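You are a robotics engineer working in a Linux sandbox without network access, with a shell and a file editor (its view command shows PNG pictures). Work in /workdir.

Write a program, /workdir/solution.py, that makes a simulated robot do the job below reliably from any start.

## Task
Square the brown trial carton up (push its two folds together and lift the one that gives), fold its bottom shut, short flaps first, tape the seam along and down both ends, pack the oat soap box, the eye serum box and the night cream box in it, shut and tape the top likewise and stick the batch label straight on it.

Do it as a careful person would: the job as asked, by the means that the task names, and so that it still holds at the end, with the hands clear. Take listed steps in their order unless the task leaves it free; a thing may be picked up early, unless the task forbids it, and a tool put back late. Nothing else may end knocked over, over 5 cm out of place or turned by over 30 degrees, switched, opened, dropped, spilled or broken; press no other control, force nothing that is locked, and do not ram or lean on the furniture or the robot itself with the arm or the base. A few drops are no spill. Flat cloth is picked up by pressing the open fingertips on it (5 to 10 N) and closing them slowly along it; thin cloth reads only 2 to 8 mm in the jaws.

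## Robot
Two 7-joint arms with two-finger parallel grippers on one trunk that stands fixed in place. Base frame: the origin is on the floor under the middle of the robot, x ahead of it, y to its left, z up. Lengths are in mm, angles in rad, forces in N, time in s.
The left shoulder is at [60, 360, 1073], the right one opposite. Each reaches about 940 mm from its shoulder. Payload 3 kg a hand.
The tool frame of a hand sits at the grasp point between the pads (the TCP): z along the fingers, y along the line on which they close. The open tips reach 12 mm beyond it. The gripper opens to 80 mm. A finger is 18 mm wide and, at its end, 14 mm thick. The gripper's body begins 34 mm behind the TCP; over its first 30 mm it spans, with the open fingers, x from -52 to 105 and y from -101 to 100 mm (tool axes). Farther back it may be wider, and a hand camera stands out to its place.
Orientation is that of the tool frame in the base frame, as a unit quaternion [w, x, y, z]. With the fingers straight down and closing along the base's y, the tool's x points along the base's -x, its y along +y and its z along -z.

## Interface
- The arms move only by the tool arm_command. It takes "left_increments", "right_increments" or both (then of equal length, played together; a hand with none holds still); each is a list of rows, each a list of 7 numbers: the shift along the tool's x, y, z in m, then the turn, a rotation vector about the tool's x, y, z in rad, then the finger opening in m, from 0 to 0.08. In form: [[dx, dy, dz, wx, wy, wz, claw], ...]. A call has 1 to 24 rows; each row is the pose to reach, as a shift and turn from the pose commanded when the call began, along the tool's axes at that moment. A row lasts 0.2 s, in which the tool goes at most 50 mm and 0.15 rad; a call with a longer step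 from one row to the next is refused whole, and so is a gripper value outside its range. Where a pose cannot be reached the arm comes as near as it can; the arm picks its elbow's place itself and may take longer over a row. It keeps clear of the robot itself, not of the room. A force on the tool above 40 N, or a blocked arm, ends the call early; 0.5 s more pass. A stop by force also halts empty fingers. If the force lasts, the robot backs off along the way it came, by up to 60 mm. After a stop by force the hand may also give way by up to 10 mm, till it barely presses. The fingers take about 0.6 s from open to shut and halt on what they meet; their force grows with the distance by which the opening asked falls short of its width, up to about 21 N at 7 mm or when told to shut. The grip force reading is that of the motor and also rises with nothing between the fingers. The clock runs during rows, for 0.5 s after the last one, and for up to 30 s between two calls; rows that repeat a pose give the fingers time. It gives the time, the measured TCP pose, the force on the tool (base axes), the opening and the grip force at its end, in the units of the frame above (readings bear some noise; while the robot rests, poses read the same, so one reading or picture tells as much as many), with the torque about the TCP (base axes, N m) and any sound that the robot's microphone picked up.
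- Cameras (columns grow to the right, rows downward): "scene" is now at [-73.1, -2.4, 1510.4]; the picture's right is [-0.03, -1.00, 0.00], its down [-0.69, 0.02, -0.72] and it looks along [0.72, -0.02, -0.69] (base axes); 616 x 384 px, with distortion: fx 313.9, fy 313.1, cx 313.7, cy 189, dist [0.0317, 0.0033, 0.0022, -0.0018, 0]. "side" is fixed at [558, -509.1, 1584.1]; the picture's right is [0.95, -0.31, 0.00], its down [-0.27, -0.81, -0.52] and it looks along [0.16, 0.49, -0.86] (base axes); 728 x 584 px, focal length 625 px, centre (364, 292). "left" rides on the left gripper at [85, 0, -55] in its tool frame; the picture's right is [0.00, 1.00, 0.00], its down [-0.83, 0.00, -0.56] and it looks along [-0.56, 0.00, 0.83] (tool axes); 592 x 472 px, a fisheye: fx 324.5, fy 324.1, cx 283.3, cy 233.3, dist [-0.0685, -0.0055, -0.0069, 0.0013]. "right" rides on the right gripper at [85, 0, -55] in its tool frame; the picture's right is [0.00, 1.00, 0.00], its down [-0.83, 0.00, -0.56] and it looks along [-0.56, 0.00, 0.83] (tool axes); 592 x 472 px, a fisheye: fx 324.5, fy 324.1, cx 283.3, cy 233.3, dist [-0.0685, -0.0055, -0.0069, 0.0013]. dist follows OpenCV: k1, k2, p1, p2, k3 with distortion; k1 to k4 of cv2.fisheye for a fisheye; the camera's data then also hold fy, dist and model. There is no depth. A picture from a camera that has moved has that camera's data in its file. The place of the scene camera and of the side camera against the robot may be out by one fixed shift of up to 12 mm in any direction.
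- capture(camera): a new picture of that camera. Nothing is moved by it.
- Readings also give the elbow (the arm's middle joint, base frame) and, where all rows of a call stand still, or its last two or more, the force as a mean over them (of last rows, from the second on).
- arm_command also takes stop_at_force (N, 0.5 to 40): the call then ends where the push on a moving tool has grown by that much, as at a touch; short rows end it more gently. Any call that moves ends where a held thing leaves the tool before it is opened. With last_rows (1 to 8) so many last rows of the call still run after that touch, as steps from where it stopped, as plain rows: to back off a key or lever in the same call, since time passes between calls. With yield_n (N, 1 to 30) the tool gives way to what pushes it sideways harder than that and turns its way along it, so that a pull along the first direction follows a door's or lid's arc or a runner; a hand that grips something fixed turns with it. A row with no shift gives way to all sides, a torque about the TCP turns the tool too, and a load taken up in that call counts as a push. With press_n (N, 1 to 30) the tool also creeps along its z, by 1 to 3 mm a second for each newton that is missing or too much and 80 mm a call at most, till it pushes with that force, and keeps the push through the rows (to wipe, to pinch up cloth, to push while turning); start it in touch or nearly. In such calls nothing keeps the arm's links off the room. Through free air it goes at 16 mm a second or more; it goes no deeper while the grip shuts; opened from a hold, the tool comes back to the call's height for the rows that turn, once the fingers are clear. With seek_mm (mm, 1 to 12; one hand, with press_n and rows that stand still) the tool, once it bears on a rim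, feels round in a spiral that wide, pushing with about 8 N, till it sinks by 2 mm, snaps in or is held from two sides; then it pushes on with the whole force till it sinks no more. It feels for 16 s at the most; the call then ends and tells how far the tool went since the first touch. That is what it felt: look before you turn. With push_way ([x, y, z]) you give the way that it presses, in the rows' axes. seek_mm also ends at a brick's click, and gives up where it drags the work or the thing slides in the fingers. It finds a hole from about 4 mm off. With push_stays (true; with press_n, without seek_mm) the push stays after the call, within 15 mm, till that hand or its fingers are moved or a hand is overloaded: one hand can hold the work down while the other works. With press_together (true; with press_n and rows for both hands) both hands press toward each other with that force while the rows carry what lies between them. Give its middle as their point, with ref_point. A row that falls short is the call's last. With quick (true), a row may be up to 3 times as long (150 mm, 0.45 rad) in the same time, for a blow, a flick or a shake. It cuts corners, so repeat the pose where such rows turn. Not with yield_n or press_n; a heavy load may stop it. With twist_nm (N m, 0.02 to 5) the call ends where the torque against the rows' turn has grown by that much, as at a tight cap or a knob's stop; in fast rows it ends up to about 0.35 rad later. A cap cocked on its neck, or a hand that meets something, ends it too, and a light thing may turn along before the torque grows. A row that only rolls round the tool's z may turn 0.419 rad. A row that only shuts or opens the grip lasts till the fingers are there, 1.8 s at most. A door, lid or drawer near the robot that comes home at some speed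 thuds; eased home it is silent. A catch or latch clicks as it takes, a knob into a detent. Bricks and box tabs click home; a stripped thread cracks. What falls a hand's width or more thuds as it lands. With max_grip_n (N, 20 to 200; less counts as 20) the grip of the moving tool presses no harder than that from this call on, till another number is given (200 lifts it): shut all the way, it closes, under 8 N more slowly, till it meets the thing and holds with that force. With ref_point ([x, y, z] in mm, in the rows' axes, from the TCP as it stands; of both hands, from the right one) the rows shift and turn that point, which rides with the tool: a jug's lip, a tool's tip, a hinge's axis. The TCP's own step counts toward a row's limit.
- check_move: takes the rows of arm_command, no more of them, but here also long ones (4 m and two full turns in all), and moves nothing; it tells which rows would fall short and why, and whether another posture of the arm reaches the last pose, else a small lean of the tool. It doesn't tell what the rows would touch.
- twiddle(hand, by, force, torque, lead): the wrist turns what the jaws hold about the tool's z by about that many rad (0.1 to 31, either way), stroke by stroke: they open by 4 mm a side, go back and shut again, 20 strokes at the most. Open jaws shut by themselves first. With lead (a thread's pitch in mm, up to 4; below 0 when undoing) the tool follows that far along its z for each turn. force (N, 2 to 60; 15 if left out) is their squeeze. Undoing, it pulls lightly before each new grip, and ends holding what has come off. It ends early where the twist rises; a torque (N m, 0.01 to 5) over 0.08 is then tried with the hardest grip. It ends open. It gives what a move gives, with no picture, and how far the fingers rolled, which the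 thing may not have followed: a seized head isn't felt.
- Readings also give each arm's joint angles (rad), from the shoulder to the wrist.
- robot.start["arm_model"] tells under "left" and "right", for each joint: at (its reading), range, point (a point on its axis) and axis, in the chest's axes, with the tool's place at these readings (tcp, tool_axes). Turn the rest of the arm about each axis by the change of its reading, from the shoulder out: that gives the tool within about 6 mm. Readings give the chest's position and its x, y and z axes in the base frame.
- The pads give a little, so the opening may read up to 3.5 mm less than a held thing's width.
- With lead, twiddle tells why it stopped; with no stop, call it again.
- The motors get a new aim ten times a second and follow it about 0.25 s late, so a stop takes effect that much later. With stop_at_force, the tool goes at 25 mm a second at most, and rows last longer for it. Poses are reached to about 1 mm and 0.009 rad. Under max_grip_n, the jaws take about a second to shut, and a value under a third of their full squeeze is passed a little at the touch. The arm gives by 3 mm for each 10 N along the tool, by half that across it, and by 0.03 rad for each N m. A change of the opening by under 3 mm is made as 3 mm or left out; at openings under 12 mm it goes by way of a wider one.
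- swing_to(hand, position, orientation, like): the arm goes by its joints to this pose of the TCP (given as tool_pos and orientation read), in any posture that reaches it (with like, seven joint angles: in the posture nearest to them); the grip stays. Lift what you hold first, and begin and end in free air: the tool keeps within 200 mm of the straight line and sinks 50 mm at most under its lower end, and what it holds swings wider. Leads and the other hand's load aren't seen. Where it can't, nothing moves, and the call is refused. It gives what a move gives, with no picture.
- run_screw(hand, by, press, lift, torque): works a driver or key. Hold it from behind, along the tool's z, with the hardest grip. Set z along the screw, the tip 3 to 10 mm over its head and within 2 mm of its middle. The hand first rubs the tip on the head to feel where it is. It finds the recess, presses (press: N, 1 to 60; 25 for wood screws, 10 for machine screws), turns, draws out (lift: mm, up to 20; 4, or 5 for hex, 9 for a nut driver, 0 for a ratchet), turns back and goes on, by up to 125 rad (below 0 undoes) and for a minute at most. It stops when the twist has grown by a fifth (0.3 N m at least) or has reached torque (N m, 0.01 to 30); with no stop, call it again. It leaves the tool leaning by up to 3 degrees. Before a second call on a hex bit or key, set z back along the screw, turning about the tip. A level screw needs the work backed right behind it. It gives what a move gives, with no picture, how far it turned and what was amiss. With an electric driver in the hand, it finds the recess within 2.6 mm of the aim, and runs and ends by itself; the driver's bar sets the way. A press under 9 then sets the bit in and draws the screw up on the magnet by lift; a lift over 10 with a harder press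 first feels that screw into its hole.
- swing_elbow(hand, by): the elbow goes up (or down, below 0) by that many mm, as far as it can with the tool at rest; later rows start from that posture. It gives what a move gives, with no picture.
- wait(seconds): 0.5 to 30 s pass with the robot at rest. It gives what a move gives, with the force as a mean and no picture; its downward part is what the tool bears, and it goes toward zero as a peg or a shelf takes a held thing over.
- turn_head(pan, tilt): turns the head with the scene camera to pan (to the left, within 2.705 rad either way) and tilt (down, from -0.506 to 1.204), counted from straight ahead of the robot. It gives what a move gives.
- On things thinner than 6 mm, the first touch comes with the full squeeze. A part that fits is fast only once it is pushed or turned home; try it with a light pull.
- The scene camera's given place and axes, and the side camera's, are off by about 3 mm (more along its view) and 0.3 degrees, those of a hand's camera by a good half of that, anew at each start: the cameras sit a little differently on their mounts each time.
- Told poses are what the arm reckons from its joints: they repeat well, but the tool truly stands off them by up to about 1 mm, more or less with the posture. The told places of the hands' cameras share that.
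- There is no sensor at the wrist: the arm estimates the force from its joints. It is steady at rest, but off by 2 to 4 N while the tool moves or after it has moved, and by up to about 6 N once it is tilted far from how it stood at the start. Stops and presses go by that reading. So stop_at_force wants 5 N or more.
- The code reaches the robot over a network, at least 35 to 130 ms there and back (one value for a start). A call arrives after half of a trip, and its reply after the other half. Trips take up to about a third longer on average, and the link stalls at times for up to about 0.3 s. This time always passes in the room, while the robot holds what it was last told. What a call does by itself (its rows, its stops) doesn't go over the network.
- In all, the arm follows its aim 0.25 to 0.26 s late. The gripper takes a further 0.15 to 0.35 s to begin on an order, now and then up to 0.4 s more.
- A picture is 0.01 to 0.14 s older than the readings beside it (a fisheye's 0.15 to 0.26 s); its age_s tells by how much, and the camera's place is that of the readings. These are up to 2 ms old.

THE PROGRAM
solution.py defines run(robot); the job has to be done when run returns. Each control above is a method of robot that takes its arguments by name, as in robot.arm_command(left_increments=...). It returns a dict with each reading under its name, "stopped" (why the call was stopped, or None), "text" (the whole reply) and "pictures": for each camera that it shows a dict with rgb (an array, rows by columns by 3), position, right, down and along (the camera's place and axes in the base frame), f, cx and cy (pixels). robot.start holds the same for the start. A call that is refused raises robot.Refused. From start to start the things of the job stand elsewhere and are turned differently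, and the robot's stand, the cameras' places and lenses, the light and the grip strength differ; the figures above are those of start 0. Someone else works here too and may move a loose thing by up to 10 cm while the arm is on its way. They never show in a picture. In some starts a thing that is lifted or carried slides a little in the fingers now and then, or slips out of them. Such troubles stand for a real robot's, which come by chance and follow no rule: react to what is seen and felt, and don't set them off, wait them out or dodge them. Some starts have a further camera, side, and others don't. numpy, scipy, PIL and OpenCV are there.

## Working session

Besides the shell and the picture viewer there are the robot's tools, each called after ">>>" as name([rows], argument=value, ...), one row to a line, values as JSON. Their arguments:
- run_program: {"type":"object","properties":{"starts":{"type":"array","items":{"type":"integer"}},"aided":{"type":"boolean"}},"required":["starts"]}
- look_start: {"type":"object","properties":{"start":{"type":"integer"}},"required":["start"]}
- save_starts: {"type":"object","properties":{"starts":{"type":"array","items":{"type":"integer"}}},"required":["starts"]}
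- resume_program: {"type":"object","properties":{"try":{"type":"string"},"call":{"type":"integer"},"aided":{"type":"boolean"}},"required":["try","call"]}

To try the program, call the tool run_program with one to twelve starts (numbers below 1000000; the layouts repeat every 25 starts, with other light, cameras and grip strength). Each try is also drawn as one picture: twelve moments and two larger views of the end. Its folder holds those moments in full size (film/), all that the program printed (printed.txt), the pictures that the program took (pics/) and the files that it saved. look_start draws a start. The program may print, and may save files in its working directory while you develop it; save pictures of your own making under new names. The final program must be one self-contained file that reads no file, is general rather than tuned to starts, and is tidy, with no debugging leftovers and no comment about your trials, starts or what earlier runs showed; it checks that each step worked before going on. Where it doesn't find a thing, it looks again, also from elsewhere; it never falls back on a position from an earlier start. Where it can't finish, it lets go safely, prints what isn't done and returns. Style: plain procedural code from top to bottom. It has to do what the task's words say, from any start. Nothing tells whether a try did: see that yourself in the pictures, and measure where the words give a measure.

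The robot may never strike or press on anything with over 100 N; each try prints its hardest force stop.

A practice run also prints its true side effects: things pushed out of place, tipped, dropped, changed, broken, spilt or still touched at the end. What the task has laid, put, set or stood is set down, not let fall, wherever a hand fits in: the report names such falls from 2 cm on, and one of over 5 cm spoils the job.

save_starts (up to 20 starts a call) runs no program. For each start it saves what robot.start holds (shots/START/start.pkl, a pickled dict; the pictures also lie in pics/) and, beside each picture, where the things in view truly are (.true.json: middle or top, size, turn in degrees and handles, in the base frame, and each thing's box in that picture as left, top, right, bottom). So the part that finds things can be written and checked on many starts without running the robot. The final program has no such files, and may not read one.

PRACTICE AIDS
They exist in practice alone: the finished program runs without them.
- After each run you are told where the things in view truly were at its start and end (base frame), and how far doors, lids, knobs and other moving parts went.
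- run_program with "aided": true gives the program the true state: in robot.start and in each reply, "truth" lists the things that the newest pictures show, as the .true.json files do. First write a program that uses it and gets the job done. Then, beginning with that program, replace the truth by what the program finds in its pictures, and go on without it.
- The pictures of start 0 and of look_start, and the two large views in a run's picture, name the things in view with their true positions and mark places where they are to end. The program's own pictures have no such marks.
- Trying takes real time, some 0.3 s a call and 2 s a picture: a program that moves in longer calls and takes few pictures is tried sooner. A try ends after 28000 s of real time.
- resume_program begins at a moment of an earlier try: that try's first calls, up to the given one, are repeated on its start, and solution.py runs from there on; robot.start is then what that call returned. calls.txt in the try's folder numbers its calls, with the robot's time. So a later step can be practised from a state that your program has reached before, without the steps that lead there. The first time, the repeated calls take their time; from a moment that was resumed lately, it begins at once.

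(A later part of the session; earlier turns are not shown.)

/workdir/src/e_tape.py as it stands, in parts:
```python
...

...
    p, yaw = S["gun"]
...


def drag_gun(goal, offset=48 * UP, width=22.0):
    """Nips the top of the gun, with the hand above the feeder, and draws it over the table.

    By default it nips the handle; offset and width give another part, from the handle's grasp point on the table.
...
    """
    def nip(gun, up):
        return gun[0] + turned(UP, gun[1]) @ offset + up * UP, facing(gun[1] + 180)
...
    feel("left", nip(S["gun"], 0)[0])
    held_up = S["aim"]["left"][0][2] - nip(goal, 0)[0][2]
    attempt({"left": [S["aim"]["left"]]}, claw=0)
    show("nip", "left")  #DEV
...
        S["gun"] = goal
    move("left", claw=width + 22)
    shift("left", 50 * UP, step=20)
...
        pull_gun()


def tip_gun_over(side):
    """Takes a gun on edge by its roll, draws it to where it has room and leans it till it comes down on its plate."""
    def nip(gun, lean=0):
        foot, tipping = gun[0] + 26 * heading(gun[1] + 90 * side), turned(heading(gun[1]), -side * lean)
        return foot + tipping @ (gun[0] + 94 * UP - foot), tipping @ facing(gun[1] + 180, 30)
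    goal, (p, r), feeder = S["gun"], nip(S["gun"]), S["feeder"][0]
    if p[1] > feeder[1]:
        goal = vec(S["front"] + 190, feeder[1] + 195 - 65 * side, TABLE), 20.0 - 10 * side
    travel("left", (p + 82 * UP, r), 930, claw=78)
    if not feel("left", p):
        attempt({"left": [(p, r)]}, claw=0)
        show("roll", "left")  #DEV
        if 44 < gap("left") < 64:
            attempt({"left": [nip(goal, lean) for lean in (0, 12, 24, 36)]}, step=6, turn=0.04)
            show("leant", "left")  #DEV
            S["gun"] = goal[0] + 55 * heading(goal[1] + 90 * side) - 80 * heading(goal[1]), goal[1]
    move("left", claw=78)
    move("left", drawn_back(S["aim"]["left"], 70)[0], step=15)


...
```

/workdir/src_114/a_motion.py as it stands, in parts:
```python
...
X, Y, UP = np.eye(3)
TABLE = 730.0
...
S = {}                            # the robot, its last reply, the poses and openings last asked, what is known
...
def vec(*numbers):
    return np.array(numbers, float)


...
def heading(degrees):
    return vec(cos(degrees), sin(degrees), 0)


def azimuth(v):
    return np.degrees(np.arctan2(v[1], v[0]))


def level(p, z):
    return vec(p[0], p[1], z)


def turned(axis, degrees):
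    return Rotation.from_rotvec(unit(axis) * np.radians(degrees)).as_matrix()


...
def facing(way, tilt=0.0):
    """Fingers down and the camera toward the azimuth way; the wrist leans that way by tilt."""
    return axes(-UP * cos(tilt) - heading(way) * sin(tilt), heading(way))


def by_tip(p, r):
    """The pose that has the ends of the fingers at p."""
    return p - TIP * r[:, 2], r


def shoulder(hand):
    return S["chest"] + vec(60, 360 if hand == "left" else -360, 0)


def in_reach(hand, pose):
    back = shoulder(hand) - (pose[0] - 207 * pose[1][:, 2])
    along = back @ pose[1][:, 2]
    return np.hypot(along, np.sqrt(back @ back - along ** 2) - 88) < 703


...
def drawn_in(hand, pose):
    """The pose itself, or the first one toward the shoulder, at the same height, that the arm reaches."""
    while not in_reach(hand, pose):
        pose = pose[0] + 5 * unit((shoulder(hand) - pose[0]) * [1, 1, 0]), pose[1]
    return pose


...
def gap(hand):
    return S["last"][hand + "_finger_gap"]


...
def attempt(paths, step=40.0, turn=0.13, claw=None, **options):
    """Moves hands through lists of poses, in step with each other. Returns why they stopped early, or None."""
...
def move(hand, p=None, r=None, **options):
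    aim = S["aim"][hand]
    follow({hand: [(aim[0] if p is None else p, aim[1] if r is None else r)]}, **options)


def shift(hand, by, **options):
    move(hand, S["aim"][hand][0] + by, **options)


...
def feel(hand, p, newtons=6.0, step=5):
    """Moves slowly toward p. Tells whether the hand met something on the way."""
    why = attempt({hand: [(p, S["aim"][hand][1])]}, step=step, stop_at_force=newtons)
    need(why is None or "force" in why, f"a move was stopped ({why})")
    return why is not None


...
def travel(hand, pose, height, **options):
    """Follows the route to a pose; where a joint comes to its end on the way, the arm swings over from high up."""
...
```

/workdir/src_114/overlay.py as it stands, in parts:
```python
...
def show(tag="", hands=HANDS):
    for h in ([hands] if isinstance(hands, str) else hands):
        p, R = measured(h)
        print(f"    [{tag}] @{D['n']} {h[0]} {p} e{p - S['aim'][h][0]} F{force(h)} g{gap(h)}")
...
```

>>> run_program(starts=[440,441,442,443,444,445], aided=true)

```text
start 440: the program ran to its end; ended at 528 s after 361 calls; force stops 0; side effects: tc gun was dropped, not set down; picture: runs/120_start440/film.png
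truly, at the start (base frame, mm): oat soap box middle [674.0, -360.0, 745.0], turned 79.0 degrees; brown trial carton inside top [690.0, 105.0, 808.0], turned -90.0 degrees; eye serum box middle [793.0, -276.0, 747.0], turned 153.0 degrees; night cream box middle [590.0, -219.0, 750.0], turned -57.0 degrees; batch label middle [675.0, 315.0, 805.0], turned -90.0 degrees; label feeder middle [701.0, 315.0, 767.0], turned -90.0 degrees; brown trial carton left bottom flap middle [650.0, 140.0, 738.0], turned to 0.0 degrees (shut 90.0, open 0.0); brown trial carton front bottom flap middle [646.0, 105.0, 732.0], turned to 0.0 degrees (shut 90.0, open 0.0); brown trial carton left wall middle [735.0, 140.0, 738.0], turned to 2.0 degrees (shut 90.0, open 0.0); brown trial carton back bottom flap middle [646.0, -45.0, 741.0], turned to 0.0 degrees (shut 90.0, open 0.0); brown trial carton back wall middle [735.0, -45.0, 741.0], turned to 178.0 degrees (shut 90.0, open 0.0); brown trial carton left top flap middle [820.0, 140.0, 738.0], turned to 0.0 degrees (shut 90.0, open 0.0); brown trial carton front top flap middle [824.0, 105.0, 732.0], turned to 0.0 degrees (shut 90.0, open 0.0); blue tape gun middle [764.0, 469.0, 759.0], turned 10.0 degrees; brown trial carton back top flap middle [824.0, -45.0, 741.0], turned to 0.0 degrees (shut 90.0, open 0.0)
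truly, at the end (base frame, mm): oat soap box middle [674.0, -360.0, 745.0], turned 79.0 degrees; brown trial carton inside top [690.0, 105.0, 808.0], turned -90.0 degrees; eye serum box middle [793.0, -276.0, 747.0], turned 153.0 degrees; night cream box middle [590.0, -219.0, 750.0], turned -57.0 degrees; batch label middle [675.0, 315.0, 805.0], turned -90.0 degrees; blue tape gun middle [762.0, 476.0, 759.0], turned 10.0 degrees; label feeder middle [701.0, 315.0, 767.0], turned -90.0 degrees; brown trial carton left wall middle [735.0, 140.0, 738.0], turned to 2.0 degrees (shut 90.0, open 0.0); brown trial carton left bottom flap middle [650.0, 140.0, 738.0], turned to 0.0 degrees (shut 90.0, open 0.0); brown trial carton left top flap middle [820.0, 140.0, 738.0], turned to 0.0 degrees (shut 90.0, open 0.0); brown trial carton front bottom flap middle [646.0, 105.0, 732.0], turned to 0.0 degrees (shut 90.0, open 0.0); brown trial carton front top flap middle [824.0, 105.0, 732.0], turned to 0.0 degrees (shut 90.0, open 0.0)
truly, parts that move: brown trial carton left bottom flap turns from 90 (shut) to 0 (open) degrees: 0 at the start, 0 to 0 on the way, 0 at the end; brown trial carton front bottom flap turns from 90 (shut) to 0 (open) degrees: 0 at the start, 0 to 0 on the way, 0 at the end; brown trial carton left wall turns from 90 (shut) to 0 (open) degrees: 2 at the start, 2 to 2 on the way, 2 at the end; brown trial carton back bottom flap turns from 90 (shut) to 0 (open) degrees: 0 at the start, 0 to 0 on the way, 0 at the end; brown trial carton back wall turns from 90 (shut) to 0 (open) degrees: 178 at the start, 178 to 178 on the way, 178 at the end; brown trial carton left top flap turns from 90 (shut) to 0 (open) degrees: 0 at the start, 0 to 0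 on the way, 0 at the end; brown trial carton front top flap turns from 90 (shut) to 0 (open) degrees: 0 at the start, 0 to 0 on the way, 0 at the end; brown trial carton back top flap turns from 90 (shut) to 0 (open) degrees: 0 at the start, 0 to 0 on the way, 0 at the end
    gun [716.4 449.8  10.8] 0.94 False ([762.0, 476.0, 759.0], 10.0, 0)
END @361 t=527.5 real=370

start 441: the program ran to its end; ended at 522 s after 337 calls; force stops 2, the hardest at 40 N; side effects: none; picture: runs/120_start441/film.png
truly, at the start (base frame, mm): brown trial carton middle [735.0, 155.0, 732.0], turned -90.0 degrees; oat soap box middle [608.0, -355.0, 745.0], turned 178.0 degrees; brown trial carton inside top [690.0, 155.0, 808.0], turned -90.0 degrees; eye serum box middle [777.0, -164.0, 747.0], turned -48.0 degrees; night cream box middle [655.0, -265.0, 750.0], turned -57.0 degrees; batch label middle [675.0, 365.0, 805.0], turned -90.0 degrees; label feeder middle [701.0, 365.0, 767.0], turned -90.0 degrees; brown trial carton left bottom flap middle [650.0, 190.0, 738.0], turned to 0.0 degrees (shut 90.0, open 0.0); brown trial carton front bottom flap middle [646.0, 155.0, 732.0], turned to 0.0 degrees (shut 90.0, open 0.0); brown trial carton left wall middle [735.0, 190.0, 738.0], turned to 2.0 degrees (shut 90.0, open 0.0); brown trial carton left top flap middle [820.0, 190.0, 738.0], turned to 0.0 degrees (shut 90.0, open 0.0); brown trial carton right bottom flap middle [650.0, -30.0, 734.0], turned to -0.0 degrees (shut 90.0, open 0.0); blue tape gun middle [764.0, 519.0, 759.0], turned 10.0 degrees; brown trial carton back bottom flap middle [646.0, 5.0, 741.0], turned to 0.0 degrees (shut 90.0, open 0.0); brown trial carton front top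 flap middle [824.0, 155.0, 732.0], turned to 0.0 degrees (shut 90.0, open 0.0); brown trial carton right wall middle [735.0, -30.0, 734.0], turned to 2.0 degrees (shut 90.0, open 0.0)
truly, at the end (base frame, mm): oat soap box middle [608.0, -355.0, 745.0], turned 178.0 degrees; brown trial carton inside top [690.0, 155.0, 808.0], turned -90.0 degrees; eye serum box middle [777.0, -164.0, 747.0], turned -48.0 degrees; night cream box middle [655.0, -265.0, 750.0], turned -57.0 degrees; batch label middle [675.0, 365.0, 805.0], turned -90.0 degrees; blue tape gun middle [754.0, 467.0, 757.0], turned 16.0 degrees; label feeder middle [701.0, 365.0, 767.0], turned -90.0 degrees; brown trial carton left wall middle [735.0, 190.0, 738.0], turned to 2.0 degrees (shut 90.0, open 0.0); brown trial carton left bottom flap middle [650.0, 190.0, 738.0], turned to 0.0 degrees (shut 90.0, open 0.0); brown trial carton left top flap middle [820.0, 190.0, 738.0], turned to 0.0 degrees (shut 90.0, open 0.0); brown trial carton front bottom flap middle [646.0, 155.0, 732.0], turned to 0.0 degrees (shut 90.0, open 0.0); brown trial carton front top flap middle [824.0, 155.0, 732.0], turned to 0.0 degrees (shut 90.0, open 0.0)
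truly, parts that move: brown trial carton left bottom flap turns from 90 (shut) to 0 (open) degrees: 0 at the start, 0 to 0 on the way, 0 at the end; brown trial carton front bottom flap turns from 90 (shut) to 0 (open) degrees: 0 at the start, 0 to 0 on the way, 0 at the end; brown trial carton left wall turns from 90 (shut) to 0 (open) degrees: 2 at the start, 2 to 2 on the way, 2 at the end; brown trial carton left top flap turns from 90 (shut) to 0 (open) degrees: 0 at the start, 0 to 0 on the way, 0 at the end; brown trial carton right bottom flap turns from 90 (shut) to 0 (open) degrees: -0 at the start, -0 to -0 on the way, -0 at the end; brown trial carton back bottom flap turns from 90 (shut) to 0 (open) degrees: 0 at the start, 0 to 0 on the way, 0 at the end; brown trial carton front top flap turns from 90 (shut) to 0 (open) degrees: 0 at the start, 0 to 0 on the way, 0 at the end; brown trial carton right wall turns from 90 (shut) to 0 (open) degrees: 2 at the start, 2 to 2 on the way, 2 at the end

END @337 t=522.1 real=378

start 442: the program ran to its end; ended at 337 s after 232 calls; force stops 0; side effects: none; picture: runs/120_start442/film.png
truly, at the start (base frame, mm): brown trial carton middle [721.0, 196.0, 732.0], turned -95.0 degrees; oat soap box middle [672.0, -334.0, 745.0], turned -108.0 degrees; brown trial carton inside top [677.0, 201.0, 808.0], turned -95.0 degrees; eye serum box middle [762.0, -128.0, 747.0], turned 15.0 degrees; night cream box middle [761.0, -213.0, 750.0], turned 150.0 degrees; batch label middle [685.0, 405.0, 805.0], turned -96.0 degrees; brown trial carton left bottom flap middle [640.0, 239.0, 738.0], turned to 0.0 degrees (shut 90.0, open 0.0); brown trial carton front bottom flap middle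 [633.0, 205.0, 732.0], turned to 0.0 degrees (shut 90.0, open 0.0); brown trial carton right bottom flap middle [619.0, 20.0, 734.0], turned to -0.0 degrees (shut 90.0, open 0.0); label feeder middle [711.0, 403.0, 767.0], turned -96.0 degrees; brown trial carton back bottom flap middle [619.0, 56.0, 741.0], turned to 0.0 degrees (shut 90.0, open 0.0); brown trial carton left wall middle [725.0, 231.0, 738.0], turned to 2.0 degrees (shut 90.0, open 0.0); brown trial carton right wall middle [704.0, 12.0, 734.0], turned to 2.0 degrees (shut 90.0, open 0.0); brown trial carton back wall middle [707.0, 47.0, 741.0], turned to 178.0 degrees (shut 90.0, open 0.0); brown trial carton left top flap middle [809.0, 223.0, 738.0], turned to 0.0 degrees (shut 90.0, open 0.0); brown trial carton front top flap middle [810.0, 188.0, 732.0], turned to 0.0 degrees (shut 90.0, open 0.0)
truly, at the end (base frame, mm): brown trial carton middle [721.0, 196.0, 732.0], turned -95.0 degrees; oat soap box middle [672.0, -334.0, 745.0], turned -108.0 degrees; brown trial carton inside top [677.0, 201.0, 808.0], turned -95.0 degrees; eye serum box middle [762.0, -128.0, 747.0], turned 15.0 degrees; night cream box middle [761.0, -213.0, 750.0], turned 150.0 degrees; batch label middle [685.0, 405.0, 805.0], turned -96.0 degrees; label feeder middle [711.0, 403.0, 767.0], turned -96.0 degrees; blue tape gun middle [769.0, 495.0, 759.0], turned -3.0 degrees; brown trial carton left wall middle [725.0, 231.0, 738.0], turned to 2.0 degrees (shut 90.0, open 0.0); brown trial carton left bottom flap middle [640.0, 239.0, 738.0], turned to 0.0 degrees (shut 90.0, open 0.0); brown trial carton left top flap middle [809.0, 223.0, 738.0], turned to 0.0 degrees (shut 90.0, open 0.0); brown trial carton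 front bottom flap middle [633.0, 205.0, 732.0], turned to 0.0 degrees (shut 90.0, open 0.0); brown trial carton front top flap middle [810.0, 188.0, 732.0], turned to 0.0 degrees (shut 90.0, open 0.0)
truly, parts that move: brown trial carton left bottom flap turns from 90 (shut) to 0 (open) degrees: 0 at the start, 0 to 0 on the way, 0 at the end; brown trial carton front bottom flap turns from 90 (shut) to 0 (open) degrees: 0 at the start, 0 to 0 on the way, 0 at the end; brown trial carton right bottom flap turns from 90 (shut) to 0 (open) degrees: -0 at the start, -0 to -0 on the way, -0 at the end; brown trial carton back bottom flap turns from 90 (shut) to 0 (open) degrees: 0 at the start, 0 to 0 on the way, 0 at the end; brown trial carton left wall turns from 90 (shut) to 0 (open) degrees: 2 at the start, 2 to 2 on the way, 2 at the end; brown trial carton right wall turns from 90 (shut) to 0 (open) degrees: 2 at the start, 2 to 2 on the way, 2 at the end; brown trial carton back wall turns from 90 (shut) to 0 (open) degrees: 178 at the start, 178 to 178 on the way, 178 at the end; brown trial carton left top flap turns from 90 (shut) to 0 (open) degrees: 0 at the start, 0 to 0 on the way, 0 at the end

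END @232 t=336.9 real=261

start 443: the program ran to its end; ended at 274 s after 182 calls; force stops 0; side effects: none; picture: runs/120_start443/film.png
truly, at the start (base frame, mm): brown trial carton middle [735.0, 255.0, 732.0], turned -90.0 degrees; oat soap box middle [668.0, -141.0, 745.0], turned 93.0 degrees; brown trial carton inside top [690.0, 255.0, 808.0], turned -90.0 degrees; eye serum box middle [698.0, -275.0, 747.0], turned -57.0 degrees; night cream box middle [583.0, -252.0, 750.0], turned 109.0 degrees; batch label middle [675.0, 465.0, 805.0], turned -90.0 degrees; brown trial carton right bottom flap middle [650.0, 70.0, 734.0], turned to -0.0 degrees (shut 90.0, open 0.0); brown trial carton left bottom flap middle [650.0, 290.0, 738.0], turned to 0.0 degrees (shut 90.0, open 0.0); brown trial carton back bottom flap middle [646.0, 105.0, 741.0], turned to 0.0 degrees (shut 90.0, open 0.0); brown trial carton front bottom flap middle [646.0, 255.0, 732.0], turned to 0.0 degrees (shut 90.0, open 0.0); brown trial carton left wall middle [735.0, 290.0, 738.0], turned to 2.0 degrees (shut 90.0, open 0.0); brown trial carton back wall middle [735.0, 105.0, 741.0], turned to 178.0 degrees (shut 90.0, open 0.0); label feeder middle [701.0, 465.0, 767.0], turned -90.0 degrees
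truly, at the end (base frame, mm): brown trial carton middle [735.0, 255.0, 732.0], turned -90.0 degrees; oat soap box middle [668.0, -141.0, 745.0], turned 93.0 degrees; brown trial carton inside top [690.0, 255.0, 808.0], turned -90.0 degrees; eye serum box middle [698.0, -275.0, 747.0], turned -57.0 degrees; night cream box middle [583.0, -252.0, 750.0], turned 109.0 degrees; batch label middle [675.0, 465.0, 805.0], turned -90.0 degrees; label feeder middle [701.0, 465.0, 767.0], turned -90.0 degrees; blue tape gun middle [736.0, 569.0, 759.0], turned 7.0 degrees; brown trial carton left bottom flap middle [650.0, 290.0, 738.0], turned to 0.0 degrees (shut 90.0, open 0.0); brown trial carton left wall middle [735.0, 290.0, 738.0], turned to 2.0 degrees (shut 90.0, open 0.0); brown trial carton left top flap middle [820.0, 290.0, 738.0], turned to 0.0 degrees (shut 90.0, open 0.0); brown trial carton front bottom flap middle [646.0, 255.0, 732.0], turned to 0.0 degrees (shut 90.0, open 0.0); brown trial carton front top flap middle [824.0, 255.0, 732.0], turned to 0.0 degrees (shut 90.0, open 0.0)
truly, parts that move: brown trial carton right bottom flap turns from 90 (shut) to 0 (open) degrees: -0 at the start, -0 to -0 on the way, -0 at the end; brown trial carton left bottom flap turns from 90 (shut) to 0 (open) degrees: 0 at the start, 0 to 0 on the way, 0 at the end; brown trial carton back bottom flap turns from 90 (shut) to 0 (open) degrees: 0 at the start, 0 to 0 on the way, 0 at the end; brown trial carton front bottom flap turns from 90 (shut) to 0 (open) degrees: 0 at the start, 0 to 0 on the way, 0 at the end; brown trial carton left wall turns from 90 (shut) to 0 (open) degrees: 2 at the start, 2 to 2 on the way, 2 at the end; brown trial carton back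 wall turns from 90 (shut) to 0 (open) degrees: 178 at the start, 178 to 178 on the way, 178 at the end; brown trial carton left top flap turns from 90 (shut) to 0 (open) degrees: 0 at the start, 0 to 0 on the way, 0 at the end; brown trial carton front top flap turns from 90 (shut) to 0 (open) degrees: 0 at the start, 0 to 0 on the way, 0 at the end

END @182 t=273.5 real=213

start 444: the program ran to its end; ended at 281 s after 192 calls; force stops 0; side effects: tc gun was dropped, not set down; picture: runs/120_start444/film.png
truly, at the start (base frame, mm): brown trial carton middle [727.0, 301.0, 732.0], turned -80.0 degrees; oat soap box middle [643.0, -246.0, 745.0], turned -155.0 degrees; brown trial carton inside top [683.0, 293.0, 808.0], turned -80.0 degrees; eye serum box middle [791.0, -21.0, 747.0], turned -38.0 degrees; night cream box middle [616.0, -84.0, 750.0], turned -18.0 degrees; batch label middle [679.0, 500.0, 805.0], turned -89.0 degrees; brown trial carton left bottom flap middle [637.0, 320.0, 738.0], turned to 0.0 degrees (shut 90.0, open 0.0); brown trial carton front bottom flap middle [639.0, 285.0, 732.0], turned to 0.0 degrees (shut 90.0, open 0.0); brown trial carton left wall middle [720.0, 335.0, 738.0], turned to 2.0 degrees (shut 90.0, open 0.0); label feeder middle [705.0, 501.0, 767.0], turned -89.0 degrees; brown trial carton back bottom flap middle [666.0, 137.0, 741.0], turned to 0.0 degrees (shut 90.0, open 0.0); brown trial carton right bottom flap middle [677.0, 104.0, 734.0], turned to -0.0 degrees (shut 90.0, open 0.0); brown trial carton back wall middle [754.0, 153.0, 741.0], turned to 178.0 degrees (shut 90.0, open 0.0); brown trial carton left top flap middle [804.0, 351.0, 738.0], turned to 0.0 degrees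 (shut 90.0, open 0.0)
truly, at the end (base frame, mm): brown trial carton middle [727.0, 301.0, 732.0], turned -80.0 degrees; oat soap box middle [643.0, -246.0, 745.0], turned -155.0 degrees; brown trial carton inside top [683.0, 293.0, 808.0], turned -80.0 degrees; eye serum box middle [791.0, -21.0, 747.0], turned -38.0 degrees; night cream box middle [616.0, -84.0, 750.0], turned -18.0 degrees; batch label middle [679.0, 500.0, 805.0], turned -89.0 degrees; blue tape gun middle [820.0, 594.0, 757.0], turned -79.0 degrees; label feeder middle [705.0, 501.0, 767.0], turned -89.0 degrees; brown trial carton left top flap middle [804.0, 351.0, 738.0], turned to 0.0 degrees (shut 90.0, open 0.0); brown trial carton left wall middle [720.0, 335.0, 738.0], turned to 2.0 degrees (shut 90.0, open 0.0); brown trial carton front top flap middle [814.0, 317.0, 732.0], turned to 0.0 degrees (shut 90.0, open 0.0); brown trial carton left bottom flap middle [637.0, 320.0, 738.0], turned to 0.0 degrees (shut 90.0, open 0.0); brown trial carton front bottom flap middle [639.0, 285.0, 732.0], turned to 0.0 degrees (shut 90.0, open 0.0)
truly, parts that move: brown trial carton left bottom flap turns from 90 (shut) to 0 (open) degrees: 0 at the start, 0 to 0 on the way, 0 at the end; brown trial carton front bottom flap turns from 90 (shut) to 0 (open) degrees: 0 at the start, 0 to 0 on the way, 0 at the end; brown trial carton left wall turns from 90 (shut) to 0 (open) degrees: 2 at the start, 2 to 2 on the way, 2 at the end; brown trial carton back bottom flap turns from 90 (shut) to 0 (open) degrees: 0 at the start, 0 to 0 on the way, 0 at the end; brown trial carton right bottom flap turns from 90 (shut) to 0 (open) degrees: -0 at the start, -0 to -0 on the way, -0 at the end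; brown trial carton back wall turns from 90 (shut) to 0 (open) degrees: 178 at the start, 178 to 178 on the way, 178 at the end; brown trial carton left top flap turns from 90 (shut) to 0 (open) degrees: 0 at the start, 0 to 0 on the way, 0 at the end; brown trial carton front top flap turns from 90 (shut) to 0 (open) degrees: 0 at the start, 0 to 0 on the way, 0 at the end

END @192 t=281.1 real=206

start 445: the program ran to its end; ended at 677 s after 452 calls; force stops 0; side effects: tc gun was dropped, not set down; picture: runs/120_start445/film.png
truly, at the start (base frame, mm): brown trial carton middle [655.0, 301.0, 732.0], turned -81.0 degrees; oat soap box middle [682.0, -10.0, 745.0], turned -157.0 degrees; brown trial carton inside top [611.0, 294.0, 808.0], turned -81.0 degrees; eye serum box middle [864.0, -2.0, 747.0], turned -134.0 degrees; night cream box middle [713.0, -260.0, 750.0], turned -39.0 degrees; batch label middle [652.0, 507.0, 805.0], turned -88.0 degrees; brown trial carton back bottom flap middle [589.0, 139.0, 741.0], turned to 0.0 degrees (shut 90.0, open 0.0); brown trial carton back wall middle [677.0, 153.0, 741.0], turned to 178.0 degrees (shut 90.0, open 0.0); brown trial carton left bottom flap middle [565.0, 323.0, 738.0], turned to 0.0 degrees (shut 90.0, open 0.0); brown trial carton back top flap middle [765.0, 166.0, 741.0], turned to 0.0 degrees (shut 90.0, open 0.0); brown trial carton front bottom flap middle [567.0, 288.0, 732.0], turned to 0.0 degrees (shut 90.0, open 0.0); brown trial carton left wall middle [649.0, 336.0, 738.0], turned to 2.0 degrees (shut 90.0, open 0.0); label feeder middle [678.0, 508.0, 767.0], turned -88.0 degrees
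truly, at the end (base frame, mm): brown trial carton middle [655.0, 301.0, 732.0], turned -81.0 degrees; oat soap box middle [682.0, -10.0, 745.0], turned -157.0 degrees; brown trial carton inside top [611.0, 294.0, 808.0], turned -81.0 degrees; eye serum box middle [864.0, -2.0, 747.0], turned -134.0 degrees; night cream box middle [713.0, -260.0, 750.0], turned -39.0 degrees; batch label middle [652.0, 507.0, 805.0], turned -88.0 degrees; blue tape gun middle [762.0, 676.0, 759.0], turned 10.0 degrees; label feeder middle [678.0, 508.0, 767.0], turned -88.0 degrees; brown trial carton left top flap middle [733.0, 348.0, 738.0], turned to 0.0 degrees (shut 90.0, open 0.0); brown trial carton left wall middle [649.0, 336.0, 738.0], turned to 2.0 degrees (shut 90.0, open 0.0); brown trial carton front top flap middle [742.0, 314.0, 732.0], turned to 0.0 degrees (shut 90.0, open 0.0); brown trial carton left bottom flap middle [565.0, 323.0, 738.0], turned to 0.0 degrees (shut 90.0, open 0.0)
truly, parts that move: brown trial carton back bottom flap turns from 90 (shut) to 0 (open) degrees: 0 at the start, 0 to 0 on the way, 0 at the end; brown trial carton back wall turns from 90 (shut) to 0 (open) degrees: 178 at the start, 178 to 178 on the way, 178 at the end; brown trial carton left bottom flap turns from 90 (shut) to 0 (open) degrees: 0 at the start, 0 to 0 on the way, 0 at the end; brown trial carton back top flap turns from 90 (shut) to 0 (open) degrees: 0 at the start, 0 to 0 on the way, 0 at the end; brown trial carton front bottom flap turns from 90 (shut) to 0 (open) degrees: 0 at the start, 0 to 0 on the way, 0 at the end; brown trial carton left wall turns from 90 (shut) to 0 (open) degrees: 2 at the start, 2 to 2 on the way, 2 at the end; brown trial carton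 left top flap turns from 90 (shut) to 0 (open) degrees: 0 at the start, 0 to 0 on the way, 0 at the end; brown trial carton front top flap turns from 90 (shut) to 0 (open) degrees: 0 at the start, 0 to 0 on the way, 0 at the end
    gun [716.  652.5  11. ] 0.95 False ([762.0, 676.0, 759.0], 10.0, 0)
END @452 t=677.0 real=503
```

```bash
cd /workdir/runs; for d in 120_start*; do echo "== $d"; grep -E "STATE|tip_gun|leant|Error|!!" $d/log.txt | sed 's/\.0//g' | cut -c1-110; done
```

```text
== 120_start440
  STATE dropped 60 ([766, 488, 759], -10, 0) ([701, 315, 767], -90, 0)
  STATE righted ([766, 488, 759], -10, 0) ([701, 315, 767], -90, 0)
  STATE dropped 51 ([754, 507, 759], 8, 0) ([701, 315, 767], -90, 0)
  STATE righted ([754, 507, 759], 8, 0) ([701, 315, 767], -90, 0)
  STATE dropped 73 ([759, 513, 759], -4, 0) ([701, 315, 767], -90, 0)
  STATE righted ([759, 513, 759], -4, 0) ([701, 315, 767], -90, 0)
  STATE dropped 63 ([886, 479, 759], 22, 0) ([701, 315, 767], -90, 0)
  STATE righted ([886, 479, 759], 22, 0) ([701, 315, 767], -90, 0)
  STATE dropped 48 ([808, 526, 759], -4, 0) ([701, 315, 767], -90, 0)
  STATE righted ([808, 526, 759], -4, 0) ([701, 315, 767], -90, 0)
  STATE dropped 64 ([758, 539, 759], -20, 0) ([701, 315, 767], -90, 0)
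  STATE righted ([758, 539, 759], -20, 0) ([701, 315, 767], -90, 0)
  STATE dropped 14 ([727, 468, 759], -11, 0) ([701, 315, 767], -90, 0)
  STATE righted ([727, 468, 759], -11, 0) ([701, 315, 767], -90, 0)
== 120_start441
  STATE dropped 27 ([716, 521, 757], 50, 176) ([701, 365, 767], -90, 0)
  STATE righted ([688, 590, 759], 24, 0) ([701, 365, 767], -90, 0)
  STATE dropped 28 ([652, 540, 757], 83, 176) ([701, 365, 767], -90, 0)
  STATE righted ([686, 590, 759], 24, 0) ([701, 365, 767], -90, 0)
  STATE dropped 84 ([754, 467, 757], 16, 176) ([701, 365, 767], -90, 0)
   !! 262 stopped in row 14 (left hand): the force on the tool passed its limit at 40 N (the readings are from
   !! 334 stopped in row 14 (left hand): the force on the tool passed its limit at 40 N (the readings are from
    raise RuntimeError("the tape gun could not be laid back on its plate")
RuntimeError: the tape gun could not be laid back on its plate
== 120_start442
  STATE dropped 43 ([695, 573, 757], 48, 176) ([711, 403, 767], -96, 0)
  STATE righted ([698, 627, 759], 22, 0) ([711, 403, 767], -96, 0)
  STATE dropped 21 ([777, 601, 759], 27, 0) ([711, 403, 767], -96, 0)
  STATE righted ([777, 601, 759], 27, 0) ([711, 403, 767], -96, 0)
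  STATE dropped 99 ([769, 495, 759], -3, 0) ([711, 403, 767], -96, 0)
  STATE righted ([769, 495, 759], -3, 0) ([711, 403, 767], -96, 0)
    raise RuntimeError("the tape gun is not back in its place")
RuntimeError: the tape gun is not back in its place
== 120_start443
  STATE dropped 55 ([669, 644, 757], 61, 176) ([701, 465, 767], -90, 0)
  STATE righted ([688, 689, 759], 24, 0) ([701, 465, 767], -90, 0)
  STATE dropped 80 ([736, 569, 759], 7, 0) ([701, 465, 767], -90, 0)
  STATE righted ([736, 569, 759], 7, 0) ([701, 465, 767], -90, 0)
    raise RuntimeError("the tape gun is not back in its place")
RuntimeError: the tape gun is not back in its place
== 120_start444
  STATE dropped 46 ([736, 678, 759], 4, 0) ([705, 501, 767], -89, 0)
  STATE righted ([736, 678, 759], 4, 0) ([705, 501, 767], -89, 0)
  STATE dropped 15 ([763, 689, 759], 10, 0) ([705, 501, 767], -89, 0)
  STATE righted ([763, 689, 759], 10, 0) ([705, 501, 767], -89, 0)
  STATE dropped 18 ([759, 692, 759], 6, 0) ([705, 501, 767], -89, 0)
  STATE righted ([759, 692, 759], 6, 0) ([705, 501, 767], -89, 0)
  STATE dropped 43 ([820, 594, 757], -79, 176) ([705, 501, 767], -89, 0)
   !! 192 ['left hand out of reach, approached as far as the arm can: row 1 (row 1: the arm is stretched; shor
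    raise RuntimeError(trouble)
RuntimeError: a move was stopped (out of reach)
== 120_start445
  STATE dropped 42 ([730, 638, 757], 30, 176) ([678, 508, 767], -88, 0)
  STATE righted ([666, 733, 759], 23, 0) ([678, 508, 767], -88, 0)
  STATE dropped 62 ([750, 700, 759], 0, 0) ([678, 508, 767], -88, 0)
  STATE righted ([750, 700, 759], 0, 0) ([678, 508, 767], -88, 0)
  STATE dropped 77 ([668, 657, 757], 56, 176) ([678, 508, 767], -88, 0)
   !! 239 stopped in row 5 (left hand): the held thing left the tool; the commanded pose is now the measured o
  STATE righted ([706, 704, 759], 11, 0) ([678, 508, 767], -88, 0)
  STATE dropped 63 ([772, 689, 759], 7, 0) ([678, 508, 767], -88, 0)
  STATE righted ([772, 689, 759], 7, 0) ([678, 508, 767], -88, 0)
  STATE dropped 58 ([711, 641, 759], -18, 0) ([678, 508, 767], -88, 0)
  STATE righted ([711, 641, 759], -18, 0) ([678, 508, 767], -88, 0)
  STATE dropped 34 ([748, 661, 759], 12, 0) ([678, 508, 767], -88, 0)
  STATE righted ([748, 661, 759], 12, 0) ([678, 508, 767], -88, 0)
  STATE dropped 11 ([709, 685, 759], 22, 0) ([678, 508, 767], -88, 0)
  STATE righted ([709, 685, 759], 22, 0) ([678, 508, 767], -88, 0)
```

```bash
cd /workdir/runs; for s in 441 442 443; do echo == $s; grep -E "nip|!!" 120_start$s/log.txt | tail -4 | cut -c1-120; done
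cd ../src; cat > /tmp/e6.py <<'E'
s=open('e_tape.py').read()
a=s.index('def drag_gun('); b=s.index('def tip_gun_over(')
s=s[:a]+'''def pull_gun():
    """Presses the fingertips on the gun's roll and draws it away from the feeder, and nearer if it lies far out."""
    p, yaw = S["gun"]
    hub = level(p + 80 * heading(yaw), TABLE + 60)
    by = vec(np.clip(770 - hub[0], -40, 0), 40 * np.sign(hub[1] - S["feeder"][0][1]), 0)
    top, r = by_tip(hub, facing(azimuth(hub - shoulder("left")), -30))
    travel("left", (top + 60 * UP, r), 930, claw=0)
    if feel("left", top - 14 * UP):
        low = S["aim"]["left"][0] - 3 * UP
        attempt({"left": [(low, r), (low + by, r)]}, step=6)
        show("pulled", "left")  #DEV
        S["gun"] = p + by, yaw
    shift("left", 70 * UP, step=20)


def drag_gun(goal, offset=48 * UP, width=22.0):
    """Nips the top of the gun, with the hand above the feeder, and draws it over the table.

    By default it nips the handle; offset and width give another part, from the handle's grasp point on the table.
    Where the fingers do not get round that part, the gun is only pulled clear.
    """
    def nip(gun, up):
        return gun[0] + turned(UP, gun[1]) @ offset + up * UP, facing(gun[1] + 180)
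    if not in_reach("left", nip(S["gun"], 0)):
        return pull_gun()
    travel("left", drawn_in("left", nip(S["gun"], 82)), 930, claw=width + 22)
    feel("left", nip(S["gun"], 0)[0])
    held_up = S["aim"]["left"][0][2] - nip(goal, 0)[0][2]
    attempt({"left": [S["aim"]["left"]]}, claw=0)
    show("nip", "left")  #DEV
    nipped = -7 < gap("left") - width < 16
    if nipped and not attempt({"left": [nip(goal, held_up)]}, step=6, turn=0.04):
        S["gun"] = goal
    move("left", claw=width + 22)
    shift("left", 50 * UP, step=20)
    if not nipped:
        pull_gun()


'''+s[b:]
open('e_tape.py','w').write(s)
E
python3 /tmp/e6.py; echo pull_gun >> trace.txt; grep -h "\[nip\]" ../runs/11[37]_start4*/log.txt | sed 's/.* l \[\([^]]*\)\].*/\1/' | awk '{d=sqrt(($1-60)^2+($2-360)^2); print int(d), $3}' | sort -n | tail -3
```

```text
== 441
    [nip] @319 l [723.5 463.3 817.5] e[ 0.3 -0.3  0.1] F[0.7 1.  0.5] g0.0
    [nip] @327 l [723.  464.4 817.3] e[-0.1  0.1  0.1] F[-0.1  0.5 -0.1] g0.0
   !! 334 stopped in row 14 (left hand): the force on the tool passed its limit at 40 N (the readings are from after the
    [nip] @335 l [723.5 463.1 817.5] e[ 0.1 -0.2  0. ] F[-0.7  1.5  0.4] g0.0
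== 442
    [nip] @206 l [718.9 480.1 817.2] e[ 0.2 -0.1  0. ] F[-0.7 -0.8  0.4] g0.0
    [nip] @214 l [718.8 480.1 817.3] e[ 0.  -0.2 -0. ] F[-0.1 -0.3  2.3] g0.0
    [nip] @222 l [718.6 480.  817.2] e[ 0.  -0.4  0. ] F[-0.1 -1.5  0.2] g0.0
    [nip] @230 l [718.7 479.9 817.2] e[-0.  -0.2  0. ] F[ 0.6 -0.1  0.4] g0.0
== 443
    [nip] @156 l [685.3 545.6 817.1] e[ 0.2 -0.2  0. ] F[-0.1 -1.9  1.9] g0.0
    [nip] @164 l [685.6 545.6 817.3] e[0.4 0.1 0.1] F[-0.7 -1.   1.7] g0.0
    [nip] @172 l [685.6 545.6 817.1] e[ 0.3 -0.1  0. ] F[-0.4 -0.5 -0.4] g0.0
    [nip] @180 l [685.3 545.9 817.4] e[ 0.2  0.1 -0. ] F[-1. -1.  1.] g0.0
769 823.8
777 777.8
791 824.4
```

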